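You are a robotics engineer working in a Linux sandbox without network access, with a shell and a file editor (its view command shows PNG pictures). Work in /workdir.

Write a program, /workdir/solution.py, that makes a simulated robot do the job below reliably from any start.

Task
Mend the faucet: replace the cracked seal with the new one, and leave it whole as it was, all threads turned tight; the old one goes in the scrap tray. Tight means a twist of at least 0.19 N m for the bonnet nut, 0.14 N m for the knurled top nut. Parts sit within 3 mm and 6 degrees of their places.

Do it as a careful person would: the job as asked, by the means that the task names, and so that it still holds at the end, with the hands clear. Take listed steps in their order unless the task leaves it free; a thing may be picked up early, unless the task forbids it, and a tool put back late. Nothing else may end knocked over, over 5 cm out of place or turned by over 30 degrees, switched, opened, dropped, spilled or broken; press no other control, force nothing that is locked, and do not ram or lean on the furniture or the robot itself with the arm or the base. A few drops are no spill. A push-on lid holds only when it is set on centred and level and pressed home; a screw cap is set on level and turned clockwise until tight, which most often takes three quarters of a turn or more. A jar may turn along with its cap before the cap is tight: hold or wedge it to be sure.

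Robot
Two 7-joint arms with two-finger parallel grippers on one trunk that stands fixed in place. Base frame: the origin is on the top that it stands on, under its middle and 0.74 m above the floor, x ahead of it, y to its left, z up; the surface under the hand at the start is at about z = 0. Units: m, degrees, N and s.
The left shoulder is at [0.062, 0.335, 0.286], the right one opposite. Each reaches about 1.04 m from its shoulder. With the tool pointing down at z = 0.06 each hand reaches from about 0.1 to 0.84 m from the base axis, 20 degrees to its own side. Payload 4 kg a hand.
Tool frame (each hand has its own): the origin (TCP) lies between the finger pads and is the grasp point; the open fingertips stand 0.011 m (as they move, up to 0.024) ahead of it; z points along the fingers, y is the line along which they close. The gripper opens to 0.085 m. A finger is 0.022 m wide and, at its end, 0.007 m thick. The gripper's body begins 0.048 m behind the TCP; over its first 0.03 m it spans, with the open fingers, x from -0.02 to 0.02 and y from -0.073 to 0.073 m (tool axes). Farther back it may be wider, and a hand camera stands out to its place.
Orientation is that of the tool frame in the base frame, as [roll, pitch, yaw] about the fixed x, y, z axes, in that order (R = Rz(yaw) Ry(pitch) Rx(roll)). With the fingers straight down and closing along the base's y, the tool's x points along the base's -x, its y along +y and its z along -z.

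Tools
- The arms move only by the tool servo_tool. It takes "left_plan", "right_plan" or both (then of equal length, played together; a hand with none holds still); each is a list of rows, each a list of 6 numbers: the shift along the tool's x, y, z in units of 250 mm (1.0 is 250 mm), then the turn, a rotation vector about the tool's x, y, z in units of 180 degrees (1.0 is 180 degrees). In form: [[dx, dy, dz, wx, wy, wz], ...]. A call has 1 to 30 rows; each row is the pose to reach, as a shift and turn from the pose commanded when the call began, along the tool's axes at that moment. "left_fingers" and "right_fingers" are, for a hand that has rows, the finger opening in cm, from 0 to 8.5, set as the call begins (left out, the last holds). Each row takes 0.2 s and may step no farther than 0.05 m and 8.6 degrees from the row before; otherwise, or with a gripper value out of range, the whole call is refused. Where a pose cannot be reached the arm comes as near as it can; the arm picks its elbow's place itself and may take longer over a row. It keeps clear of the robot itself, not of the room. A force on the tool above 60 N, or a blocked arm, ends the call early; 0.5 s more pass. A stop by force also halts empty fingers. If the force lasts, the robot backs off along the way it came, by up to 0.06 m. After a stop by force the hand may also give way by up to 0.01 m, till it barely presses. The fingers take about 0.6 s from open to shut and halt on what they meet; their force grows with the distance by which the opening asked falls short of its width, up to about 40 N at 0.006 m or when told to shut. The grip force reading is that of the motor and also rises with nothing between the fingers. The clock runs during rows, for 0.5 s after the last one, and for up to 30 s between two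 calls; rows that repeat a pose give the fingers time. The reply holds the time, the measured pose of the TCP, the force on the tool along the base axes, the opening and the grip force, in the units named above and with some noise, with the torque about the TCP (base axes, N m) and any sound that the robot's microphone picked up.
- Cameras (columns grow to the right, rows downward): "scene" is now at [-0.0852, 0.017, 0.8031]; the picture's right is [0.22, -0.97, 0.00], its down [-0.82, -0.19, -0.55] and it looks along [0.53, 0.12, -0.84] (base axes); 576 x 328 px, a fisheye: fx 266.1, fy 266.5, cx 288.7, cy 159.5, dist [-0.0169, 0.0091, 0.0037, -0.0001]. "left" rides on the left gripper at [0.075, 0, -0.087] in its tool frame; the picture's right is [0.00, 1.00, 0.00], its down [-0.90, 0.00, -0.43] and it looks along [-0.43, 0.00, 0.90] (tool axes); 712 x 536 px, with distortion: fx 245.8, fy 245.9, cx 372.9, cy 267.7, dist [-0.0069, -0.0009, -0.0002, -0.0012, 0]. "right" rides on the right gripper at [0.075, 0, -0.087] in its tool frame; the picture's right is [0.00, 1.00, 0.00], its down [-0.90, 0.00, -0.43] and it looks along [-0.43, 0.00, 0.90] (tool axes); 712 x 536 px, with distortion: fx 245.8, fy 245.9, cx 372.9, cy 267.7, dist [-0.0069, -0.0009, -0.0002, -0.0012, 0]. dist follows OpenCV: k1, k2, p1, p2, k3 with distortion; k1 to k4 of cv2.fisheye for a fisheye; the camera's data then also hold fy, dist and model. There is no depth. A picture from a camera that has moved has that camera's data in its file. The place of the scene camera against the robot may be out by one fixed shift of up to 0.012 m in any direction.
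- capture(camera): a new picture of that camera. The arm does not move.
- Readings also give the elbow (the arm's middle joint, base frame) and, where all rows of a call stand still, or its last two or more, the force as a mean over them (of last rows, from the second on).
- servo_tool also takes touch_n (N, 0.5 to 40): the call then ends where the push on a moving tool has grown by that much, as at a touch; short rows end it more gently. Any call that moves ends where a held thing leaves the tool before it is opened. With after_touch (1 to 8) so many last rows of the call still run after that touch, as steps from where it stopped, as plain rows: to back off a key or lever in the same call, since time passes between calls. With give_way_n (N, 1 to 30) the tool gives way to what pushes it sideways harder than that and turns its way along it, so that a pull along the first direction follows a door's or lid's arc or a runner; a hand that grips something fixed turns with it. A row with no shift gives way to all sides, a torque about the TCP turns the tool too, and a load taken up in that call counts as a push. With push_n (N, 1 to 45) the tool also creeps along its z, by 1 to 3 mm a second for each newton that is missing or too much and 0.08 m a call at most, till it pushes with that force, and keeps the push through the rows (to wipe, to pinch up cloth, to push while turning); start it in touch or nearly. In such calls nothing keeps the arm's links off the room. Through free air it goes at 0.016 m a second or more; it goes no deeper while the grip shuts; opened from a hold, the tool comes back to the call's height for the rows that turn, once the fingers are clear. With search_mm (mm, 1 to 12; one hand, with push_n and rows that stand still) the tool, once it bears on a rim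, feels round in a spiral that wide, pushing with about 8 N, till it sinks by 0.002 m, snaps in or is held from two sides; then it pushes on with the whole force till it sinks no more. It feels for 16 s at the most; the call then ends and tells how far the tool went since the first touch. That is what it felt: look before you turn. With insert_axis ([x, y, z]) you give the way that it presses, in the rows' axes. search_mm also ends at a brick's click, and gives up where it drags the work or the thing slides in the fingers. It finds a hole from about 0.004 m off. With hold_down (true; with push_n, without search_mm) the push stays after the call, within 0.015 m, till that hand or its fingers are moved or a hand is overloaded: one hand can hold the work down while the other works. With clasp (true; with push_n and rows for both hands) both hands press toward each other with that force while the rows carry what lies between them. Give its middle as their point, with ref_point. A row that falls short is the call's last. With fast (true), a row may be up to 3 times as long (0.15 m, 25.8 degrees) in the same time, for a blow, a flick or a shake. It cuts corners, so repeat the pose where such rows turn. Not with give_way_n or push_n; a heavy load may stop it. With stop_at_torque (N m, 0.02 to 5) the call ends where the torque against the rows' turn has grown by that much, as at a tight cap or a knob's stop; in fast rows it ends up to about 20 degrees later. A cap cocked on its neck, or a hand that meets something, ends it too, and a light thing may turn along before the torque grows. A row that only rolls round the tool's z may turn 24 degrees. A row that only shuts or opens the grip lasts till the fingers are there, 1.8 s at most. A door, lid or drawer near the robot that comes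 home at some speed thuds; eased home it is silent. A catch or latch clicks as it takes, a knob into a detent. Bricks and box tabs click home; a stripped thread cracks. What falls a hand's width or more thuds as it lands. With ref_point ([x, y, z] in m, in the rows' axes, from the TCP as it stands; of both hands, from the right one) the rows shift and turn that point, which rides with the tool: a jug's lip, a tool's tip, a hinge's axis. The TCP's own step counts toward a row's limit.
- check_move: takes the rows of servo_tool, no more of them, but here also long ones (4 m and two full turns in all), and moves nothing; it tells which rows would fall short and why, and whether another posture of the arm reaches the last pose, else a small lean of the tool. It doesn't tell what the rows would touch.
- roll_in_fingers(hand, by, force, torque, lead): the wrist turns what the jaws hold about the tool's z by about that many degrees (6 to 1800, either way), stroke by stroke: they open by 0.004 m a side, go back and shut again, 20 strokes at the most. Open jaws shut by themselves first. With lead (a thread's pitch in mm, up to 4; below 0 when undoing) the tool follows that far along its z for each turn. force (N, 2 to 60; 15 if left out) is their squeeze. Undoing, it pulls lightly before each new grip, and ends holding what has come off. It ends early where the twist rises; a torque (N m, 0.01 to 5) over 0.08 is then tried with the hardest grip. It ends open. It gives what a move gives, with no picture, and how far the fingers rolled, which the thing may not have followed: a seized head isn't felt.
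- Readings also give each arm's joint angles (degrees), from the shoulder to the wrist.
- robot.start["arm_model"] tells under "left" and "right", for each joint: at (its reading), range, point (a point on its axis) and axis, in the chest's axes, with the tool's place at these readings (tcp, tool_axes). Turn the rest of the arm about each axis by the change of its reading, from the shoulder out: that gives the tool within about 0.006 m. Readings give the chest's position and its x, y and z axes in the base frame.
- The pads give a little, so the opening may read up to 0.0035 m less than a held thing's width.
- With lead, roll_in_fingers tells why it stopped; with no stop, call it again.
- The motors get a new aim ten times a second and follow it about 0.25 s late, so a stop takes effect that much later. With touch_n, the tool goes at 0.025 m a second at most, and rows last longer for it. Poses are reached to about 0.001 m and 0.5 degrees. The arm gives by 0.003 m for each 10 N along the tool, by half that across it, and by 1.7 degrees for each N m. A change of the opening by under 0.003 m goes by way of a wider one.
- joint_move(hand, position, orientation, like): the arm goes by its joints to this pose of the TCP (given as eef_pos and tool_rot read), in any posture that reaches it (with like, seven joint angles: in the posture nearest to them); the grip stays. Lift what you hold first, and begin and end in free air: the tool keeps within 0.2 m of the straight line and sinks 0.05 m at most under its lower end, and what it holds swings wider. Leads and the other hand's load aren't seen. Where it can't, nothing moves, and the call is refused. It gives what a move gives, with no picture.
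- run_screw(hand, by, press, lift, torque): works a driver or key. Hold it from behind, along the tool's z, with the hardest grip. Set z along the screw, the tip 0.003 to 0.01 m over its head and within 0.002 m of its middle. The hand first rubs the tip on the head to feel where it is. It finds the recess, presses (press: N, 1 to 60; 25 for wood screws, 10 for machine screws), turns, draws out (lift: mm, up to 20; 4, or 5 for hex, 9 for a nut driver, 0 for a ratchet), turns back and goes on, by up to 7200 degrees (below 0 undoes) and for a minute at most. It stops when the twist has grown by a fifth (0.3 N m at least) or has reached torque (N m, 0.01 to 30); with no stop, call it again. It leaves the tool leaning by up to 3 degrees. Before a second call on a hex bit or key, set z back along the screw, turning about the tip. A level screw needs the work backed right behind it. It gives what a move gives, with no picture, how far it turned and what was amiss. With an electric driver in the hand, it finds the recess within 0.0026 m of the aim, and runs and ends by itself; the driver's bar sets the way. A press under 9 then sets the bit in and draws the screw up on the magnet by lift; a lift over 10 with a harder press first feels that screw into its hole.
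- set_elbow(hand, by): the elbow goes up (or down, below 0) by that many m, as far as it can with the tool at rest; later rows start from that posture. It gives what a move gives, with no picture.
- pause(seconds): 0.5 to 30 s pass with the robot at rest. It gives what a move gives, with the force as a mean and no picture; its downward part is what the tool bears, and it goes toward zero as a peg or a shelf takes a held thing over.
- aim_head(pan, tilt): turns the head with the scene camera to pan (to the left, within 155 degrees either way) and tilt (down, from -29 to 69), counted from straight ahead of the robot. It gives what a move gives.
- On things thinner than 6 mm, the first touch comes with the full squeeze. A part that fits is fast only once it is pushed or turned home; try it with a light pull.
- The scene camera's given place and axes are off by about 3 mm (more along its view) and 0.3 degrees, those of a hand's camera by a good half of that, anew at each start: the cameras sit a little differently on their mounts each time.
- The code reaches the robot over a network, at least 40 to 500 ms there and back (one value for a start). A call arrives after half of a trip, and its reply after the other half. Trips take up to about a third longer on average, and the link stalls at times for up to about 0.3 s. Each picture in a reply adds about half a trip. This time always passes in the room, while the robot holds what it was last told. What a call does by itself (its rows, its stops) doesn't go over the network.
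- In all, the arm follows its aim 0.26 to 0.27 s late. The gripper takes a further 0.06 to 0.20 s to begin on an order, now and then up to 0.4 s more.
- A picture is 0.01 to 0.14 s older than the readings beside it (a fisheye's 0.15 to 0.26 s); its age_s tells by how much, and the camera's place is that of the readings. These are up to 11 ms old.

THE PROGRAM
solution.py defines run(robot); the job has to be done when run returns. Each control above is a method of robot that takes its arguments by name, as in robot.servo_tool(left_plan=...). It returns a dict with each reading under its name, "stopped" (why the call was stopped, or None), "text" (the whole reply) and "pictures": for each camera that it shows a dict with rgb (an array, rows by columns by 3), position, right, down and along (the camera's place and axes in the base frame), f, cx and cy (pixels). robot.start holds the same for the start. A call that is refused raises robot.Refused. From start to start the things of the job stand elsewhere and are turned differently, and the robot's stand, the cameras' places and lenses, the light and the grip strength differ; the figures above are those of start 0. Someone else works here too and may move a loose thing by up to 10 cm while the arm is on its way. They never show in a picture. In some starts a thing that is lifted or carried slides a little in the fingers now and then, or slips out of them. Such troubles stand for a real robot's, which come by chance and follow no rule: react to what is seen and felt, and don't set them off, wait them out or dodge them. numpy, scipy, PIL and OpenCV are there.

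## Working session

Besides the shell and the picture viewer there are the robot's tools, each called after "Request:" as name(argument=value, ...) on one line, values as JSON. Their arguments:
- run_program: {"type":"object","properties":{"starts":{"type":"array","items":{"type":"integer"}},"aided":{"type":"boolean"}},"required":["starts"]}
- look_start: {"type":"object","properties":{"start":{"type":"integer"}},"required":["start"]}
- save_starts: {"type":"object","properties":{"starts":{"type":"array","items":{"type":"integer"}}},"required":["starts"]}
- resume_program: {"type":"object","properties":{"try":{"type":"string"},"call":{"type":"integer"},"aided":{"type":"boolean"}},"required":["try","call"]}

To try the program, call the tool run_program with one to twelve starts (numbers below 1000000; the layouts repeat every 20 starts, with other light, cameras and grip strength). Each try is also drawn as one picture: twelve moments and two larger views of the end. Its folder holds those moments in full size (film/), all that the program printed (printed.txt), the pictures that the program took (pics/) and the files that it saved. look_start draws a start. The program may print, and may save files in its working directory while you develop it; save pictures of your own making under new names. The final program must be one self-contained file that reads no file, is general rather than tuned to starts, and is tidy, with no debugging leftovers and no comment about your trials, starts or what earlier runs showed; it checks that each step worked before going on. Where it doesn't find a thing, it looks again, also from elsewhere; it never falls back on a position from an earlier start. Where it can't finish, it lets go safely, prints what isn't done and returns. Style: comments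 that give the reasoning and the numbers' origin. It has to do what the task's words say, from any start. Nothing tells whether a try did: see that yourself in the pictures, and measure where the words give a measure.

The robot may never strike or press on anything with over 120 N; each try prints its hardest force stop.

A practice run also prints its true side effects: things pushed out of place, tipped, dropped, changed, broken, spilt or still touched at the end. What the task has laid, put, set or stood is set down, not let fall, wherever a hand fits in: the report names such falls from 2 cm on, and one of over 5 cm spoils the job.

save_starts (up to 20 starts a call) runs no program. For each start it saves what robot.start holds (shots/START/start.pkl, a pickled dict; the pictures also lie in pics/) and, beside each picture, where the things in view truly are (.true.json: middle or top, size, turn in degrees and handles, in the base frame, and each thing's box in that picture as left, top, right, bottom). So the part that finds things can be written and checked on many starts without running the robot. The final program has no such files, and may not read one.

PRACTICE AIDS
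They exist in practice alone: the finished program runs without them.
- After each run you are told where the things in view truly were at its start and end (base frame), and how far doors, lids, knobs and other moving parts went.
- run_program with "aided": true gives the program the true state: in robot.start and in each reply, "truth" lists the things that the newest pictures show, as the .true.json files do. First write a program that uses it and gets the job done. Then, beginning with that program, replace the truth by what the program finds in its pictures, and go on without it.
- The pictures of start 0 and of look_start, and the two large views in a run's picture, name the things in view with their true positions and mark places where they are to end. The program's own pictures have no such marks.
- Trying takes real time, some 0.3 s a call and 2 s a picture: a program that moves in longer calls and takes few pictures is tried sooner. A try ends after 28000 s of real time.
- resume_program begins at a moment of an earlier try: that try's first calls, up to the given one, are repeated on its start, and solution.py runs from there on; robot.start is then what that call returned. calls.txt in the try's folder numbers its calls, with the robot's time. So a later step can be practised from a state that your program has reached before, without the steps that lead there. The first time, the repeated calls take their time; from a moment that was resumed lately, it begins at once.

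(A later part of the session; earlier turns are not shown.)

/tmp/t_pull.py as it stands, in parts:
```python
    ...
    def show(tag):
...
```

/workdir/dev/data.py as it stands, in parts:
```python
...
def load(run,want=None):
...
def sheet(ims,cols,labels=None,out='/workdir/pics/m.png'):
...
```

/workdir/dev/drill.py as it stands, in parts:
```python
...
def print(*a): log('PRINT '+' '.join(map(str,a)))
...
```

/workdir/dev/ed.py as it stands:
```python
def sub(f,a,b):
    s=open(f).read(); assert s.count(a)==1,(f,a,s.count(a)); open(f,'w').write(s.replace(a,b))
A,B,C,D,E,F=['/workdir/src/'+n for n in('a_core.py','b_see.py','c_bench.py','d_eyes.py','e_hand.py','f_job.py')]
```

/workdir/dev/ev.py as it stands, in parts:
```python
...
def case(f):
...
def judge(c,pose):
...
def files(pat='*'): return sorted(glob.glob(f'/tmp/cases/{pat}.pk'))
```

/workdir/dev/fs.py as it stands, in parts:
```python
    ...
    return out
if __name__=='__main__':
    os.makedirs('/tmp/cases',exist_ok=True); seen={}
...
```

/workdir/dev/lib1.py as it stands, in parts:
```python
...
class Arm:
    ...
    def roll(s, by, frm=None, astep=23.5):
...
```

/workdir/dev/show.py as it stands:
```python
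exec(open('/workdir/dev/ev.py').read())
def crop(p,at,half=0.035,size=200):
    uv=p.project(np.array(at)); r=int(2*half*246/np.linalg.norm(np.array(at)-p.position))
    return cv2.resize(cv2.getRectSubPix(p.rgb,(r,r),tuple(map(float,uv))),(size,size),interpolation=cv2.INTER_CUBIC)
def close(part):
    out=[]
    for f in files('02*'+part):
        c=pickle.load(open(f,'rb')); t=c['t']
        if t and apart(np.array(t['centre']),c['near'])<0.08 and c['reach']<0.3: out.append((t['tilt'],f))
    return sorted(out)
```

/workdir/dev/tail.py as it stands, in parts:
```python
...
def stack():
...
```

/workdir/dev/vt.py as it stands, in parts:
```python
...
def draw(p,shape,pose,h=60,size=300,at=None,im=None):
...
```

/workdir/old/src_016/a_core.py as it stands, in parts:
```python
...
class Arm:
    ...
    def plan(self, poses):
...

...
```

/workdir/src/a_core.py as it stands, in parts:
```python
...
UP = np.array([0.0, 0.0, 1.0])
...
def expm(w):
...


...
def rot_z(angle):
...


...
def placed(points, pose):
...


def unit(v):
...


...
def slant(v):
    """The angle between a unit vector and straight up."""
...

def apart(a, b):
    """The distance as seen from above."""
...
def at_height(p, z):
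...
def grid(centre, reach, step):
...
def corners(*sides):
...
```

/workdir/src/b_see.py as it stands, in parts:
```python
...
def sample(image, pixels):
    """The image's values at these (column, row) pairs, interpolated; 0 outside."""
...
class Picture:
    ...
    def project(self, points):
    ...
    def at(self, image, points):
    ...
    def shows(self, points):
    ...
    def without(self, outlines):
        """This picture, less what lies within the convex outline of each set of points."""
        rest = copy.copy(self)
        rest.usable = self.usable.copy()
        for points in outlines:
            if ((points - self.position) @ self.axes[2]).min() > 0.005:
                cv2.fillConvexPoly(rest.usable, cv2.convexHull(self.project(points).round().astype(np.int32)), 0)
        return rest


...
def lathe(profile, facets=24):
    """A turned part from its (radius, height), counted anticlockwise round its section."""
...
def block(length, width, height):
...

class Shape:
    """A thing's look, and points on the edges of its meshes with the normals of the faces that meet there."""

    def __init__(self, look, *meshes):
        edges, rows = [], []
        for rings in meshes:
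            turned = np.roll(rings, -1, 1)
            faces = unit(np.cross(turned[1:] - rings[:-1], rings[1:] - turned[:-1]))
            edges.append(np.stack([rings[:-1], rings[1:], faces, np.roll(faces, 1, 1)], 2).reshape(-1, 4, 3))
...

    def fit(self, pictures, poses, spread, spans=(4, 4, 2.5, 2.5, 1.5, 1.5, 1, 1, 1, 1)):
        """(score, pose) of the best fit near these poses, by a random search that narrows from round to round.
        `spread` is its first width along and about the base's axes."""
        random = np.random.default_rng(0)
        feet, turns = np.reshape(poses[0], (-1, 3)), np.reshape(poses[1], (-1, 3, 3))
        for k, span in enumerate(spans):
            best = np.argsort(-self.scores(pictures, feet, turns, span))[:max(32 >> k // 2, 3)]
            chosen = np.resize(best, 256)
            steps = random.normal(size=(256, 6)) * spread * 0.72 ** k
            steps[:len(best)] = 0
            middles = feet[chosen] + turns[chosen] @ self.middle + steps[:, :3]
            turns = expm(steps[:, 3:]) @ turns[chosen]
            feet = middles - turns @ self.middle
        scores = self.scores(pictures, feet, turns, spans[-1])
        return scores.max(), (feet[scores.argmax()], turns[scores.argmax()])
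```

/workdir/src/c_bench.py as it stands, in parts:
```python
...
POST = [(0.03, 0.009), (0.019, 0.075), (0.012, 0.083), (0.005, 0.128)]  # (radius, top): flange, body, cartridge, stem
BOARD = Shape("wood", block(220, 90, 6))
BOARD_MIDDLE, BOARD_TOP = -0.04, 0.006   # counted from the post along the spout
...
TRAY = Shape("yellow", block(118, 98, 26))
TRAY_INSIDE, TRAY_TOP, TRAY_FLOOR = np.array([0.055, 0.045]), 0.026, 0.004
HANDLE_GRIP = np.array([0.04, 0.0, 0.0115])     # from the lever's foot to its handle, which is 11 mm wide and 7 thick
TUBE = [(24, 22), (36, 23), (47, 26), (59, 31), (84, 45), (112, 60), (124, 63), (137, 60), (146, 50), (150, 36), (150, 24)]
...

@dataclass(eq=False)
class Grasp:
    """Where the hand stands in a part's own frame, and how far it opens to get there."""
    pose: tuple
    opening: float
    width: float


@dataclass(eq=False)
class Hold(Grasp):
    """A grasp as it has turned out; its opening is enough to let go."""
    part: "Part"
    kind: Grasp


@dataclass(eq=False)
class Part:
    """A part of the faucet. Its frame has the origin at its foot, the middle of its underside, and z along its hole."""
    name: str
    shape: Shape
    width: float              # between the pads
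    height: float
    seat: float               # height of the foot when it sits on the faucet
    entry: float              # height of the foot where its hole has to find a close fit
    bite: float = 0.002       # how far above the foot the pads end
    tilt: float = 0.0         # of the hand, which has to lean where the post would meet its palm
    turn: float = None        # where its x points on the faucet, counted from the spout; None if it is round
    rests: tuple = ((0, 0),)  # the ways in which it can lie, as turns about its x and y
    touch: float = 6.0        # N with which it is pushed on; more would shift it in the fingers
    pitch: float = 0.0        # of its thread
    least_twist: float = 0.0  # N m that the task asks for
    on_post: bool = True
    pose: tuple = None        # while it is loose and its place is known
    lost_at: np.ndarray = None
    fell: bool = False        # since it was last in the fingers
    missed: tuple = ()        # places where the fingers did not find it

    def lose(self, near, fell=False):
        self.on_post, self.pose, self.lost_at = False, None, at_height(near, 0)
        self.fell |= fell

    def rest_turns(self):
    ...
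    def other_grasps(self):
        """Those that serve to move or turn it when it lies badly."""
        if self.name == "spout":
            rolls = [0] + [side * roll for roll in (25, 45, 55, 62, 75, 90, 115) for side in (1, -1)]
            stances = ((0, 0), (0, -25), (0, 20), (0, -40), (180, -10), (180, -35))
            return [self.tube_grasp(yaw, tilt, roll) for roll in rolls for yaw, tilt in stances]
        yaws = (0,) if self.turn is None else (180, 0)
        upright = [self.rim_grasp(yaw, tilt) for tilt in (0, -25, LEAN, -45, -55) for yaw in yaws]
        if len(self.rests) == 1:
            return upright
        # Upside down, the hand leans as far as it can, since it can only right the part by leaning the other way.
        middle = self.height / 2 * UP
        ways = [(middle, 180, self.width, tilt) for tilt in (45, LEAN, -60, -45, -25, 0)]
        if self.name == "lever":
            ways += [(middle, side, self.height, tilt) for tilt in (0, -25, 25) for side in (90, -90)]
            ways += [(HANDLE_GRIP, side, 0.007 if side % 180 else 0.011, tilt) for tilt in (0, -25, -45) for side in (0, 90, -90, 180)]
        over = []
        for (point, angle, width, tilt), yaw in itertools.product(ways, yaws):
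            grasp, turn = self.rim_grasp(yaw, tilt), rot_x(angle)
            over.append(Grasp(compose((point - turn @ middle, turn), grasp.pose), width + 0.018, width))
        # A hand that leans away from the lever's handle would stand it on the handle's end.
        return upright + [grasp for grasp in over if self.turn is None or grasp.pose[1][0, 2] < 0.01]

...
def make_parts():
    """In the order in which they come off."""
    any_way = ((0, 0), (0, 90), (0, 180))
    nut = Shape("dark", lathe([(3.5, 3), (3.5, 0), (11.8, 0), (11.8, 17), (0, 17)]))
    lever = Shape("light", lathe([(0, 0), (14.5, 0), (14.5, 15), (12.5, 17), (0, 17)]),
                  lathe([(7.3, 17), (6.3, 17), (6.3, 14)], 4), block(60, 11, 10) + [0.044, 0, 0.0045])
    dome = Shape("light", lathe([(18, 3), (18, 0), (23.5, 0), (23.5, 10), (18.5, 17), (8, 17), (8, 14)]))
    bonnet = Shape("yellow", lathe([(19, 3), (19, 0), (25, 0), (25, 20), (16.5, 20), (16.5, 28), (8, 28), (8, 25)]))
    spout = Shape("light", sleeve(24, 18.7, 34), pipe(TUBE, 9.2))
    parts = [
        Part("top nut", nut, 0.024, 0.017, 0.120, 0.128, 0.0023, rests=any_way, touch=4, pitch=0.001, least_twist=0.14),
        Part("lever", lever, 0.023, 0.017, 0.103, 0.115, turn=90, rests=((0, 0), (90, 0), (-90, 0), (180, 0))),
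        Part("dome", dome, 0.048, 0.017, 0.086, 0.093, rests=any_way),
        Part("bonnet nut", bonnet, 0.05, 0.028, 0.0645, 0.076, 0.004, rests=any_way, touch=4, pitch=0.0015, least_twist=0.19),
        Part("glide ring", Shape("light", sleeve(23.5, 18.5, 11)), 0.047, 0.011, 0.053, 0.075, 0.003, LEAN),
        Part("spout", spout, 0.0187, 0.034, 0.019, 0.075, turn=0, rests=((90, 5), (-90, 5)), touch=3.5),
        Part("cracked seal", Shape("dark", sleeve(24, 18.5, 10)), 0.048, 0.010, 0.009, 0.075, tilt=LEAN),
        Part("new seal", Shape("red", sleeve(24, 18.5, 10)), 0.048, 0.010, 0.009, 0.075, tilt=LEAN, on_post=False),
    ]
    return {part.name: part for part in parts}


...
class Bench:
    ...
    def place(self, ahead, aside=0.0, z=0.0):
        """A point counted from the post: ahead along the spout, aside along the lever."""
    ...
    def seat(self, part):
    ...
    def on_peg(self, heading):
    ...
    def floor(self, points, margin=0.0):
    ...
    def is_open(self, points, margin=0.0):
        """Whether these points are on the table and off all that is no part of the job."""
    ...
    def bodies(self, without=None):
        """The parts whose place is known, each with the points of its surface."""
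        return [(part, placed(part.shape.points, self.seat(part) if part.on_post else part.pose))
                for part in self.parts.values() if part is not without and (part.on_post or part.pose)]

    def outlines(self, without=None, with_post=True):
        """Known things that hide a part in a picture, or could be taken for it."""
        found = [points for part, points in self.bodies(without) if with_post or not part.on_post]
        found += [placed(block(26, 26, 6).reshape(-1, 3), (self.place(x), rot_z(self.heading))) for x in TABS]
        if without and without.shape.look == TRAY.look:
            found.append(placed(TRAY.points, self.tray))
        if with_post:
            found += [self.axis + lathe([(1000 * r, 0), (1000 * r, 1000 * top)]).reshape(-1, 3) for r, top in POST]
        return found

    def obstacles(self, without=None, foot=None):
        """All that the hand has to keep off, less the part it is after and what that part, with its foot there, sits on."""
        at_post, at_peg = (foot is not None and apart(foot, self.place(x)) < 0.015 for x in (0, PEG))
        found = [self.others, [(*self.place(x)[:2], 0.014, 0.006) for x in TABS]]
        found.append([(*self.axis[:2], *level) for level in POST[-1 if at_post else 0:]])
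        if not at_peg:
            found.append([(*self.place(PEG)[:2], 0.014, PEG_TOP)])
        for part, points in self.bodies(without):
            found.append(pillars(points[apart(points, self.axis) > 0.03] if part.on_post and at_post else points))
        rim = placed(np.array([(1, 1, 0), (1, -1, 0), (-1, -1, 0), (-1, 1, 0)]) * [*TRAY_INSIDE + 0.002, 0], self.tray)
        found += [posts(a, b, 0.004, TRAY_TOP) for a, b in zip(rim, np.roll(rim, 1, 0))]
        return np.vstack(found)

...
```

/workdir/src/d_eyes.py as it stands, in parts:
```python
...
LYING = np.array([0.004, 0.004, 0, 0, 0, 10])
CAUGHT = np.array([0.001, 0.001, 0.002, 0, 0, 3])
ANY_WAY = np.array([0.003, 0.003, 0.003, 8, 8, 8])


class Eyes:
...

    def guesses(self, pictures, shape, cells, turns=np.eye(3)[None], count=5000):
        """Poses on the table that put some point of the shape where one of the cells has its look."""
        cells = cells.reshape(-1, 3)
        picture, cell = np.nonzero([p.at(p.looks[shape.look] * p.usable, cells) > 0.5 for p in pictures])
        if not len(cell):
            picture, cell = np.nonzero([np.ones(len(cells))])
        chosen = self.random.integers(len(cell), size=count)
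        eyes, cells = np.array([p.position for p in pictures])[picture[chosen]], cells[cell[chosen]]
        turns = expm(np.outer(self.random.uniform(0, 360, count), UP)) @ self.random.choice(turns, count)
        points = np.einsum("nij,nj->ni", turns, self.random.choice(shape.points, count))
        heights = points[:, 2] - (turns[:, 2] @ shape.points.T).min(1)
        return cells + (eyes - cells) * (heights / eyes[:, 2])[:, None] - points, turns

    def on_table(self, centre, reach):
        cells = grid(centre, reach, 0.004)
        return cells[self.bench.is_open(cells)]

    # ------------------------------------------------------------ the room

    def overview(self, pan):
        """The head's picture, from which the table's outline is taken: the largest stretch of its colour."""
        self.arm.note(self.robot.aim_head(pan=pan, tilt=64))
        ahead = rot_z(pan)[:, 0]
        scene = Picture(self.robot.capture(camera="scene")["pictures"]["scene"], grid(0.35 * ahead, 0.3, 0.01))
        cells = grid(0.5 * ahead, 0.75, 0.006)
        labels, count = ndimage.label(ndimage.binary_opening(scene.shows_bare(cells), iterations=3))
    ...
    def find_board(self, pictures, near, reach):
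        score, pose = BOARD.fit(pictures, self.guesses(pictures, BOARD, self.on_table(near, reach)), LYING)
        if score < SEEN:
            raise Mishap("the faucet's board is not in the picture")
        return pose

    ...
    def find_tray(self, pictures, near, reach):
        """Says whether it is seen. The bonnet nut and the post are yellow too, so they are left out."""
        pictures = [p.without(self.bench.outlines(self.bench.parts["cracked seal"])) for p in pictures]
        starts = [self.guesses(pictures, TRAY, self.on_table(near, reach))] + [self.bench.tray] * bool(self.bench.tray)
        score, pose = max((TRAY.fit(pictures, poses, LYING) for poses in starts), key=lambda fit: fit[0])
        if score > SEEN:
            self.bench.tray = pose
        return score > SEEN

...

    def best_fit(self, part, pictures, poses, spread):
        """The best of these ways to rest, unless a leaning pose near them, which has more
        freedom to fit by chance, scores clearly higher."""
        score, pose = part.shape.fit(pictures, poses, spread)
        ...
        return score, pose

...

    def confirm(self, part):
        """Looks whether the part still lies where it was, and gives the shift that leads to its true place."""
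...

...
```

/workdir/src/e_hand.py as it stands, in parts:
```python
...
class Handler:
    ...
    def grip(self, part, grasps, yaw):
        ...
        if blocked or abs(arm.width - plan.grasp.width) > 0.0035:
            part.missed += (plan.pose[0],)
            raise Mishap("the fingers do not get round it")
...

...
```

```bash
cd /workdir; cat > /tmp/e2.py <<'EOF'
exec(open('/workdir/dev/ed.py').read())
s=open(B).read()
i=s.index('class Shape:'); j=s.index('    def fit(self')
s=s[:i]+'''@dataclass
class Mark:
    """A spot on a part's top (side 1) or underside (-1), which tells the two apart:
    it is darker than the points beside it or, if `dark` is False, it is not."""
    side: int
    spot: tuple
    beside: np.ndarray
    dark: bool = True

    def match(self, picture, feet, turns):
        """For each pose: up to 1 if the picture shows a dark spot where it should, down to -1 if it differs."""
        points = feet[:, None] + np.einsum("nij,kj->nki", turns, np.vstack([np.divide(self.spot, 1000), self.beside]))
        brightness = picture.at(picture.colour, points)[..., 2]
        darkness = np.clip((brightness[:, 1:].min(1) - brightness[:, 0]) / 0.5, 0, 1)
        in_view = picture.shows(points).all(1) & (self.side * (unit(picture.position - feet) * turns[:, :, 2]).sum(1) > 0.6)
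        return in_view * (2 * darkness - 1 if self.dark else -darkness)


def bore(side, z, radius, dark=True):
    return Mark(side, (0, 0, z), lathe([(radius, z)], 6)[0], dark)


class Shape:
    """A thing's look and marks, and points on the edges of its meshes with the normals of the faces that meet there."""

    def __init__(self, look, *meshes, marks=()):
        edges, rows = [], []
        for rings in meshes:
            turned = np.roll(rings, -1, 1)
            faces = unit(np.cross(turned[1:] - rings[:-1], rings[1:] - turned[:-1]))
            edges.append(np.stack([rings[:-1], rings[1:], faces, np.roll(faces, 1, 1)], 2).reshape(-1, 4, 3))
            edges.append(np.stack([rings[1:-1], turned[1:-1], faces[:-1], faces[1:]], 2).reshape(-1, 4, 3))
        for a, b, one, other in np.vstack(edges):
            n = int(np.ceil(np.linalg.norm(b - a) / 0.007))
            if one @ other < 0.999:
                rows += [(a + (b - a) * (k + 0.5) / n, (b - a) / n, one, other) for k in range(n)]
        self.points, self.runs, self.one, self.other = np.moveaxis(np.array(rows), 1, 0)
        self.look, self.marks, self.middle = look, marks, self.points.mean(0)
        self.sharp = (self.one * self.other).sum(1) < 0.8

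    def match(self, picture, feet, turns, span):
        """For each pose: (agreement, length), summed over its outline and over the sharp edges within it.

        Pixels `span` to either side of an edge should differ, and along the outline the inner one
        should have the thing's look and the outer one not. Each of the two counts up to 1.
        Hidden edges count as blank for a sixth of their length, so that a mere glimpse cannot score high.
        """
        eyes = np.einsum("nij,ni->nj", turns, picture.position - feet)
        faced = [eyes @ normals.T > (normals * self.points).sum(1) for normals in (self.one, self.other)]
        pose, edge = np.nonzero((faced[0] != faced[1]) | (faced[0] & self.sharp))
        outline = faced[0][pose, edge] != faced[1][pose, edge]
        sight = eyes[pose] - self.points[edge]
        across = np.cross(self.runs[edge], unit(sight))
        length = np.linalg.norm(across, axis=1)
        outward = np.sign((across * (self.one + self.other)[edge]).sum(1))
        across *= (outward * span * np.linalg.norm(sight, axis=1) / picture.focal[0] / (length + 1e-9))[:, None]
        sides = np.stack([self.points[edge] - across, self.points[edge] + across])
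        pixels = picture.project(feet[pose] + np.einsum("nij,snj->sni", turns[pose], sides))
        colours, looks = sample(picture.colour, pixels), sample(picture.looks[self.look], pixels)
        contrast = np.linalg.norm((colours[0] - colours[1]) * [2, 2, 1], axis=1)
        agreement = contrast / (contrast + 0.3) + outline * (looks[0] - looks[1])
        shown = sample(picture.usable, pixels).min(0) > 0.99
        sums = [np.bincount(2 * pose + outline, length * each, 2 * len(feet)) for each in (agreement * shown, np.maximum(shown, 1 / 6))]
        return np.reshape(sums, (2, -1, 2))

    def scores(self, pictures, feet, turns, span):
        """Inner edges are fainter than the outline, so they get a mean of their own; else a pose would gain by hiding them."""
        found = []
        for k in range(0, len(feet), 500):
            poses = feet[k:k + 500], turns[k:k + 500]
            agreement, length = np.mean([self.match(p, *poses, span) for p in pictures], 0)
            marks = sum(mark.match(p, *poses) for mark in self.marks for p in pictures) / len(pictures)
            found.append(agreement / (length + 0.002) @ [0.4, 0.6] + 0.12 * marks)
        return np.concatenate(found)

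'''+s[j:]
open(B,'w').write(s)
sub(C,'''    nut = Shape("dark", lathe([(3.5, 3), (3.5, 0), (11.8, 0), (11.8, 17), (0, 17)]))
    lever = Shape("light", lathe([(0, 0), (14.5, 0), (14.5, 15), (12.5, 17), (0, 17)]),
                  lathe([(7.3, 17), (6.3, 17), (6.3, 14)], 4), block(60, 11, 10) + [0.044, 0, 0.0045])
    dome = Shape("light", lathe([(18, 3), (18, 0), (23.5, 0), (23.5, 10), (18.5, 17), (8, 17), (8, 14)]))
    bonnet = Shape("yellow", lathe([(19, 3), (19, 0), (25, 0), (25, 20), (16.5, 20), (16.5, 28), (8, 28), (8, 25)]))
''','''    nut = Shape("dark", lathe([(3.5, 3), (3.5, 0), (11.8, 0), (11.8, 17), (0, 17)]), marks=[bore(-1, 0, 7.5), bore(1, 17, 7.5, False)])
    # The lever has a square hole, and a red and blue tag on top of its handle.
    tag = [Mark(side, (63, 0, z), corners((0.044, 0.05), [0], [z / 1000]), side > 0) for side, z in ((1, 15), (-1, 4))]
    lever = Shape("light", lathe([(0, 0), (14.5, 0), (14.5, 15), (12.5, 17), (0, 17)]), block(60, 11, 10) + [0.044, 0, 0.0045],
                  marks=tag + [bore(1, 17, 9.5), bore(-1, 0, 9.5)])
    dome = Shape("light", lathe([(18, 3), (18, 0), (23.5, 0), (23.5, 10), (18.5, 17), (8, 17), (8, 14)]), marks=[bore(1, 17, 13)])
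    bonnet = Shape("yellow", lathe([(19, 3), (19, 0), (25, 0), (25, 20), (16.5, 20), (16.5, 28), (8, 28), (8, 25)]), marks=[bore(1, 28, 12)])
''')
sub(C,'''HANDLE_GRIP = np.array([0.04, 0.0, 0.0115])     # from the lever's foot to its handle, which is 11 mm wide and 7 thick''',
'''HANDLE_GRIP = np.array([0.04, 0.0, 0.009])      # from the lever's foot to its handle, which is 12 mm square''')
sub(C,'''(HANDLE_GRIP, side, 0.007 if side % 180 else 0.011, tilt)''','''(HANDLE_GRIP, side, 0.012, tilt)''')
EOF
python3 /tmp/e2.py
cat > /tmp/x2.py <<'E'
exec(open('/workdir/dev/show.py').read())
R=pickle.load(open('/tmp/rests.pk','rb')); M={}
for f,tilt,out in R:
    c=case(f); P=c['P']; pics=[p.without(c['b'].outlines(P)) for p in c['pics']]
    if c['t']['centre'][2]>0.05: continue
    s=np.array([P.shape.scores(pics,pose[0][None],pose[1][None],1)[0] for _,pose in out]); right=np.array([abs(slant(pose[1][:,2])-tilt)<10 for _,pose in out])
    M.setdefault((P.name,90*round(tilt/90)),[]).append((round(s[right].max()-s[~right].max(),2),round(s[right].max(),2),c['name'][2:10]))
for k,v in M.items(): v.sort(); print(k,len(v),'margins',[float(x[0]) for x in v[:8]],v[0][2],'min score',min(x[1] for x in v),'median',np.median([x[1] for x in v]))
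E
python3 /tmp/x2.py
```

```text
('top nut', 0) 10 margins [-0.08, 0.01, 0.01, 0.08, 0.09, 0.1, 0.11, 0.11] 4_82_372 min score 0.47 median 0.69
('top nut', 90) 7 margins [0.05, 0.07, 0.09, 0.1, 0.11, 0.11, 0.18] 4_94_258 min score 0.65 median 0.74
('top nut', 180) 6 margins [0.2, 0.24, 0.25, 0.28, 0.29, 0.29] 4_80_257 min score 0.82 median 0.9099999999999999
('lever', 0) 23 margins [-0.03, -0.01, 0.07, 0.07, 0.1, 0.11, 0.12, 0.12] 4_98_213 min score 0.73 median 0.93
('lever', 90) 15 margins [0.02, 0.03, 0.08, 0.08, 0.11, 0.17, 0.18, 0.18] 4_91_367 min score 0.24 median 0.71
('lever', 180) 7 margins [0.11, 0.12, 0.15, 0.15, 0.17, 0.2, 0.21] 4_82_184 min score 0.76 median 0.89
('dome', 0) 11 margins [0.12, 0.15, 0.16, 0.17, 0.18, 0.21, 0.21, 0.21] 3_76_119 min score 0.73 median 0.84
('dome', 180) 18 margins [0.11, 0.16, 0.16, 0.17, 0.19, 0.22, 0.22, 0.23] 4_82_425 min score 0.63 median 0.755
('bonnet nut', 0) 19 margins [0.14, 0.15, 0.15, 0.16, 0.16, 0.16, 0.18, 0.19] 1_22_342 min score 0.76 median 0.84
('bonnet nut', 90) 3 margins [0.04, 0.18, 0.26] 4_88_326 min score 0.63 median 0.66
('bonnet nut', 180) 8 margins [0.03, 0.05, 0.07, 0.15, 0.15, 0.18, 0.2, 0.22] 4_82_565 min score 0.65 median 0.78
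```

```bash
cd /workdir; cat > /tmp/x3.py <<'E'
exec(open('/workdir/dev/show.py').read())
R=pickle.load(open('/tmp/rests.pk','rb')); L=[]
for f,tilt,out in R:
    c=case(f); P=c['P']; pics=[p.without(c['b'].outlines(P)) for p in c['pics']]
    if c['t']['centre'][2]>0.05: continue
    s=np.array([P.shape.scores(pics,pose[0][None],pose[1][None],1)[0] for _,pose in out]); right=np.array([abs(slant(pose[1][:,2])-tilt)<10 for _,pose in out])
    m=s[right].max()-s[~right].max()
    if m<0.035:
        pose=out[np.argmax(np.where(right,s,-9))][1]
        print(c['name'],tilt,s.round(2),[[round(float(k.match(p,pose[0][None],pose[1][None])[0]),1) for p in pics] for k in P.shape.marks])
        L+=[(draw(p,P.shape,pose,h=40 if P.name=='lever' else 24,size=220),c['name']) for p in pics]
sheet([a for a,b in L],6,[b for a,b in L])
E
python3 /tmp/x3.py
```

```text
024_82_372_top 0 [0.69 0.77 0.51] [[-0.0, -0.0, -0.0], [-0.0, -0.0, -0.0]]
024_86_343_top 0 [0.52 0.49 0.52] [[-0.0, -0.0, -0.0], [-0.0, -0.0, -0.0]]
024_91_455_top 0 [0.47 0.44 0.47] [[-0.0, -0.0, -0.0], [-0.0, -0.0, -0.0]]
024_81_184_lever 3 [0.88 0.65 0.58 0.89] [[-0.3, -0.2, 0.0], [-0.0, -0.0, -0.0], [1.0, 1.0, 1.0], [-0.0, -0.0, -0.0]]
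024_98_213_lever 3 [0.84 0.6  0.62 0.87] [[-0.0, 0.0, -0.0], [-0.0, -0.0, -0.0], [1.0, 1.0, 1.0], [-0.0, 0.0, -0.0]]
024_86_389_lever 90 [0.54 0.65 0.64 0.62] [[-0.0, -0.0, -0.0], [-0.0, -0.0, -0.0], [-0.0, -0.0, -0.0], [-0.0, -0.0, -0.0]]
024_91_367_lever 90 [0.57 0.69 0.69 0.66] [[-0.0, -0.0, -0.0], [-0.0, -0.0, -0.0], [-0.0, -0.0, -0.0], [-0.0, -0.0, -0.0]]
024_82_565_bonnet 180 [0.63 0.62 0.65] [[-0.0, -0.0, -0.0]]
```

View /workdir/pics/m.png

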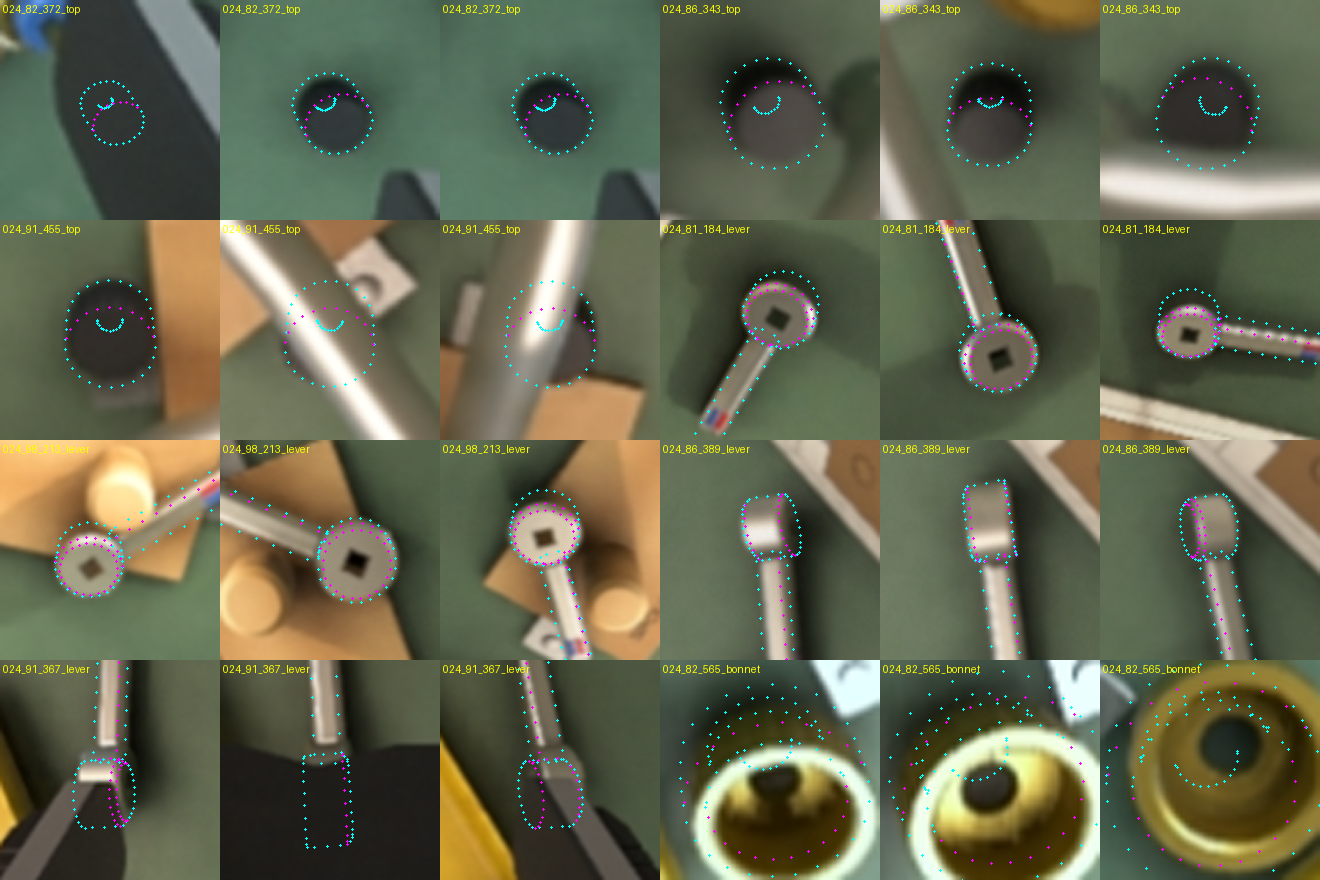

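```bash
cd /workdir; cat > /tmp/e3.py <<'EOF'
exec(open('/workdir/dev/ed.py').read())
sub(C,'lathe([(3.5, 3), (3.5, 0), (11.8, 0)','lathe([(2.5, 0.8), (3.5, 0), (11.8, 0)')
sub(C,'lathe([(18, 3), (18, 0), (23.5, 0), (23.5, 10), (18.5, 17), (8, 17), (8, 14)])','lathe([(17, 0.8), (18, 0), (23.5, 0), (23.5, 10), (18.5, 17), (8, 17), (7, 16.2)])')
sub(C,'lathe([(19, 3), (19, 0), (25, 0), (25, 20), (16.5, 20), (16.5, 28), (8, 28), (8, 25)])','lathe([(18, 0.8), (19, 0), (25, 0), (25, 20), (16.5, 20), (16.5, 28), (8, 28), (7, 27.2)])')
sub(C,'''    """In the order in which they come off."""
''','''    """In the order in which they come off. A deep hole is drawn as a short bevel, since its wall is mostly hidden."""
''')
sub(B,'''    it is darker than the points beside it or, if `dark` is False, it is not."""''','''    it is darker or less green than the points beside it or, if `dark` is False, it is not."""''')
sub(B,'''picture.at(picture.colour, points)[..., 2]''','''picture.at(picture.colour, points) @ [-1, -1, 1]''')
sub(B,'''        self.sharp = (self.one''','''        self.slices = [pair.reshape(-1, 3) for rings in meshes for pair in np.stack([rings[:-1], rings[1:]], 1)]
        self.sharp = (self.one''')
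sub(B,'''        """This picture, less what lies within the convex outline of each set of points."""''','''        """This picture, less what lies within the convex outline of each set of points, and a pixel round it."""''')
sub(B,'''                cv2.fillConvexPoly(rest.usable, cv2.convexHull(self.project(points).round().astype(np.int32)), 0)
''','''                hull = cv2.convexHull(self.project(points).round().astype(np.int32))
                cv2.polylines(cv2.fillConvexPoly(rest.usable, hull, 0), [hull], True, 0, 2)
''')
sub(C,'''        """The parts whose place is known, each with the points of its surface."""
        return [(part, placed(part.shape.points, self.seat(part) if part.on_post else part.pose))
''','''        """The parts whose place is known, each with its pose."""
        return [(part, self.seat(part) if part.on_post else part.pose)
''')
sub(C,'''        found = [points for part, points in self.bodies(without) if with_post or not part.on_post]
''','''        found = [placed(points, pose) for part, pose in self.bodies(without) if with_post or not part.on_post for points in part.shape.slices]
''')
sub(C,'''        if with_post:
            found += [self.axis + lathe([(1000 * r, 0), (1000 * r, 1000 * top)]).reshape(-1, 3) for r, top in POST]
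        return found
''','''        found += [self.axis + lathe([(1000 * r, 0), (1000 * r, 1000 * top)]).reshape(-1, 3) for r, top in POST[0 if with_post else -1:]]
        return found + [corners((x - r, x + r), (y - r, y + r), (0, min(top, 0.27))) for x, y, r, top in self.others]
''')
sub(C,'''        for part, points in self.bodies(without):
            found.append(''','''        for part, pose in self.bodies(without):
            points = placed(part.shape.points, pose)
            found.append(''')
s=open(D).read()
i=s.index('    def guesses('); j=s.index('    # ------------------------------------------------------------ the room')
s=s[:i]+'''    def spots(self, pictures, look, near, reach, top):
        """Points over the open table, up to `top`, on whose look the pictures agree."""
        cells = grid(near, reach, 0.004)
        points = (cells[self.bench.is_open(cells)] + np.arange(0.004, top, 0.007)[:, None, None] * UP).reshape(-1, 3)
        votes = sum(p.shows(points) * np.where(p.at(p.looks[look], points) > 0.4, 1, -1) for p in pictures)
        return points[votes >= min(2, votes.max(initial=0))] if len(points) else near[None]

    def guesses(self, shape, spots, turns=np.eye(3)[None], count=2500):
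        """Poses on the table, turned one of these ways and then about the vertical, that put some point of the shape on a spot."""
        lowest, chosen = (turns[:, 2] @ shape.points.T).min(1), self.random.integers(len(turns), size=8 * count)
        turns = expm(np.outer(self.random.uniform(0, 360, len(chosen)), UP)) @ turns[chosen]
        feet = self.random.choice(spots, len(chosen)) - np.einsum("nij,nj->ni", turns, self.random.choice(shape.points, len(chosen)))
        closest = np.argsort(abs(feet[:, 2] + lowest[chosen]))[:count]
        feet[:, 2] = -lowest[chosen]
        return feet[closest], turns[closest]

'''+s[j:]
i=s.index('    def best_fit('); j=s.index('    def confirm(')
s=s[:i]+'''    def fits(self, part, pictures, ways, spread, askew):
        """The best fit for each of these sets of poses, and the best leaning one, from near these and from `askew`.
        That has more freedom to fit by chance, so it has to score clearly higher."""
        fits = [part.shape.fit(pictures, poses, spread) for poses in ways]
        feet, turns = (np.repeat(each, 400, 0) for each in zip(*[pose for _, pose in fits]))
        leaning = expm(self.random.normal(0, 15, (len(feet), 3))) @ turns
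        feet = feet + (turns - leaning) @ part.shape.middle + self.random.normal(0, 0.003, feet.shape)
        score, pose = part.shape.fit(pictures, (np.vstack([feet, askew[0]]), np.vstack([leaning, askew[1]])), ANY_WAY, WIDE)
        return fits + [(score - 0.06, pose)] * all(pose[1][2] @ turn[2] < np.cos(np.radians(6)) for _, (_, turn) in fits)

    def find(self, part, pictures, near, reach):
        """(score, pose) of a part that may lie or lean anywhere near, or may have fallen onto the post or the peg."""
        bench, shape = self.bench, part.shape
        off_post = [p.without(bench.outlines(part)) for p in pictures]
        spots = self.spots(off_post, shape.look, near, reach, 0.015 + np.ptp(shape.points, axis=0).max())
        ways = [self.guesses(shape, spots, turn[None]) for turn in part.rest_turns()]
        askew = self.guesses(shape, spots, Rotation.random(2000, self.random).as_matrix(), 5000)
        for feet, turns in ways + [askew]:
            feet[:, 2] += bench.floor(feet + turns @ shape.middle)
        fits = self.fits(part, off_post, ways, LYING, askew)
        headings = [0] if part.turn is None else range(0, 360, 5)
        caught = [[(bench.place(0, 0, z), rot_z(heading)) for z in np.arange(part.seat, POST[-1][1], 0.003) for heading in headings]]
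        if part.name == "spout":
            caught.append([bench.on_peg(heading) for heading in headings])
        for poses in caught:
            lowest, poses = poses[0][0], tuple(map(np.array, zip(*poses)))
            if part.lost_at is not None and max(apart(part.lost_at, lowest), apart(near, lowest)) < 0.14:
                on_post = [p.without(bench.outlines(part, with_post=False)) for p in pictures]
                for score, (foot, turn) in self.fits(part, on_post, [poses], CAUGHT, poses):
                    fits.append((score, (at_height(foot, max(foot[2], lowest[2])), turn)))

        def discounted(score, pose):
            """A likeness counts for less where the fingers have found it false, above all among the post's many rims."""
            misses = sum(apart(pose[0], foot) < 0.01 and pose[1][2] @ turn[2] > 0.85 for foot, turn in part.missed)
            return score - misses * (0.4 if apart(pose[0], bench.axis) < 0.01 else 0.1), pose
        return max(itertools.starmap(discounted, fits), key=lambda fit: fit[0])

'''+s[j:]
open(D,'w').write(s)
sub(D,'''ANY_WAY = np.array([0.003, 0.003, 0.003, 8, 8, 8])
''','''ANY_WAY = np.array([0.005, 0.005, 0.005, 12, 12, 12])
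WIDE = (6, 6, 4, 4, 2.5, 2.5, 1.5, 1.5, 1, 1, 1, 1)  # spans in pixels, for a search that may start far off
''')
sub(D,'''BOARD.fit(pictures, self.guesses(pictures, BOARD, self.on_table(near, reach)), LYING)''','''BOARD.fit(pictures, self.guesses(BOARD, self.spots(pictures, BOARD.look, near, reach, BOARD_TOP), count=5000), LYING)''')
sub(D,'''        starts = [self.guesses(pictures, TRAY, self.on_table(near, reach))] + [self.bench.tray] * bool(self.bench.tray)''',
'''        spots = self.spots(pictures, TRAY.look, near, reach, TRAY_TOP)
        starts = [self.guesses(TRAY, spots, count=5000)] + [self.bench.tray] * bool(self.bench.tray)''')
sub(E,'part.missed += (plan.pose[0],)','part.missed += (plan.pose,)')
EOF
python3 /tmp/e3.py
cat > dev/evf.py <<'E'
exec(open('/workdir/dev/ev.py').read())
from multiprocessing import Pool
def work(f):
    c=case(f); t0=time.process_time(); sc,pose=c['eyes'].find(c['P'],c['pics'],c['near'],c['reach']); t=c['t']
    return dict(name=c['name'],part=c['part'],score=sc,pose=pose,j=judge(c,pose),t=t,off=t and float(abs(np.array(t['centre'])-c['near'])[:2].max()/c['reach']),dist=t and float(apart(np.array(t['centre']),c['near'])),reach=c['reach'],cpu=time.process_time()-t0)
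if __name__=='__main__':
    L=[f for pat in sys.argv[2:] for f in files(pat)]
    pickle.dump(Pool(2).map(work,L,1),open(sys.argv[1],'wb'))
E
cat > dev/evs.py <<'E'
import pickle,sys,numpy as np
R=pickle.load(open(sys.argv[1],'rb')); print(len(R),'cpu',np.mean([r['cpu'] for r in R]).round(1))
for part in sorted({r['part'] for r in R}):
    S=[r for r in R if r['part']==part]; ok=[r for r in S if r['j'] and r['j'][0]<0.008 and r['j'][1]<20]
    tilt=[r for r in S if r['j'] and r['j'][0]<0.015 and r not in ok] if 0 else [r for r in S if r['j'] and r['j'][0]<0.015 and not(r['j'][0]<0.008 and r['j'][1]<20)]
    false=[r for r in S if not r['j'] or r['j'][0]>=0.015]
    print(f"== {part}: ok {len(ok)} low",[round(float(x),2) for x in sorted(r['score'] for r in ok)[:6]],'med',np.median([r['score'] for r in ok]).round(2))
    print('  wrong way:',' '.join(f"{r['name'][2:10]}({r['t']['tilt']}>{np.degrees(np.arccos(np.clip(r['pose'][1][2,2],-1,1))):.0f},{r['score']:.2f},e{1000*r['j'][0]:.0f},d{1000*r['dist']:.0f},r{r['reach']:.1f})" for r in tilt))
    print('  missed:',' '.join(f"{r['name'][2:10]}({r['score']:.2f},d{1000*r['dist']:.0f},r{r['reach']:.1f})" for r in false if r['t'] and r['off']<0.9))
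    print('  absent:',' '.join(f"{r['name'][2:10]}({r['score']:.2f})" for r in sorted(false,key=lambda r:-r['score']) if not(r['t'] and r['off']<0.9))[:300])
E
time OMP_NUM_THREADS=1 python3 dev/evf.py /tmp/r1.pk '*spout' '*glide' '*new' '*cracked' '*top'; python3 dev/evs.py /tmp/r1.pk
```

```text
69 cpu 9.1
== cracked seal: ok 6 low [0.57, 0.62, 0.88, 0.88, 0.88, 0.89] med 0.88
  wrong way: 
  missed: 1_55_265(0.35,d63,r0.2)
  absent: 3_76_285(0.20)
== glide ring: ok 7 low [0.86, 0.95, 0.99, 1.0, 1.0, 1.01] med 1.0
  wrong way: 
  missed: 
  absent: 
== new seal: ok 5 low [1.01, 1.25, 1.25, 1.29, 1.3] med 1.25
  wrong way: 
  missed: 3_76_360(0.51,d61,r0.1) 3_76_377(0.60,d32,r0.2)
  absent: 3_76_354(0.38) 3_76_348(0.36)
== spout: ok 5 low [0.38, 0.73, 0.74, 0.76, 0.81] med 0.74
  wrong way: 
  missed: 3_77_310(0.40,d102,r0.2) 3_77_323(0.45,d102,r0.4)
  absent: 
== top nut: ok 25 low [0.68, 0.7, 0.72, 0.74, 0.75, 0.75] med 0.8
  wrong way: 4_81_495(0>35,0.79,e5,d116,r0.2) 4_86_156(21>0,0.73,e4,d92,r0.2) 4_86_162(21>0,0.65,e4,d3,r0.1) 4_91_455(0>22,0.55,e4,d4,r0.1) 4_94_258(90>22,0.69,e5,d0,r0.1)
  missed: 4_81_222(0.75,d28,r0.2) 4_82_372(0.93,d4,r0.2) 4_91_302(0.59,d108,r0.2) 4_91_423(0.60,d158,r0.4) 4_98_336(0.64,d201,r0.2)
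  absent: 4_85_478(0.71) 4_85_537(0.68) 4_80_263(0.64)
real	5m30.002s
user	10m46.553s
sys	0m2.085s
```

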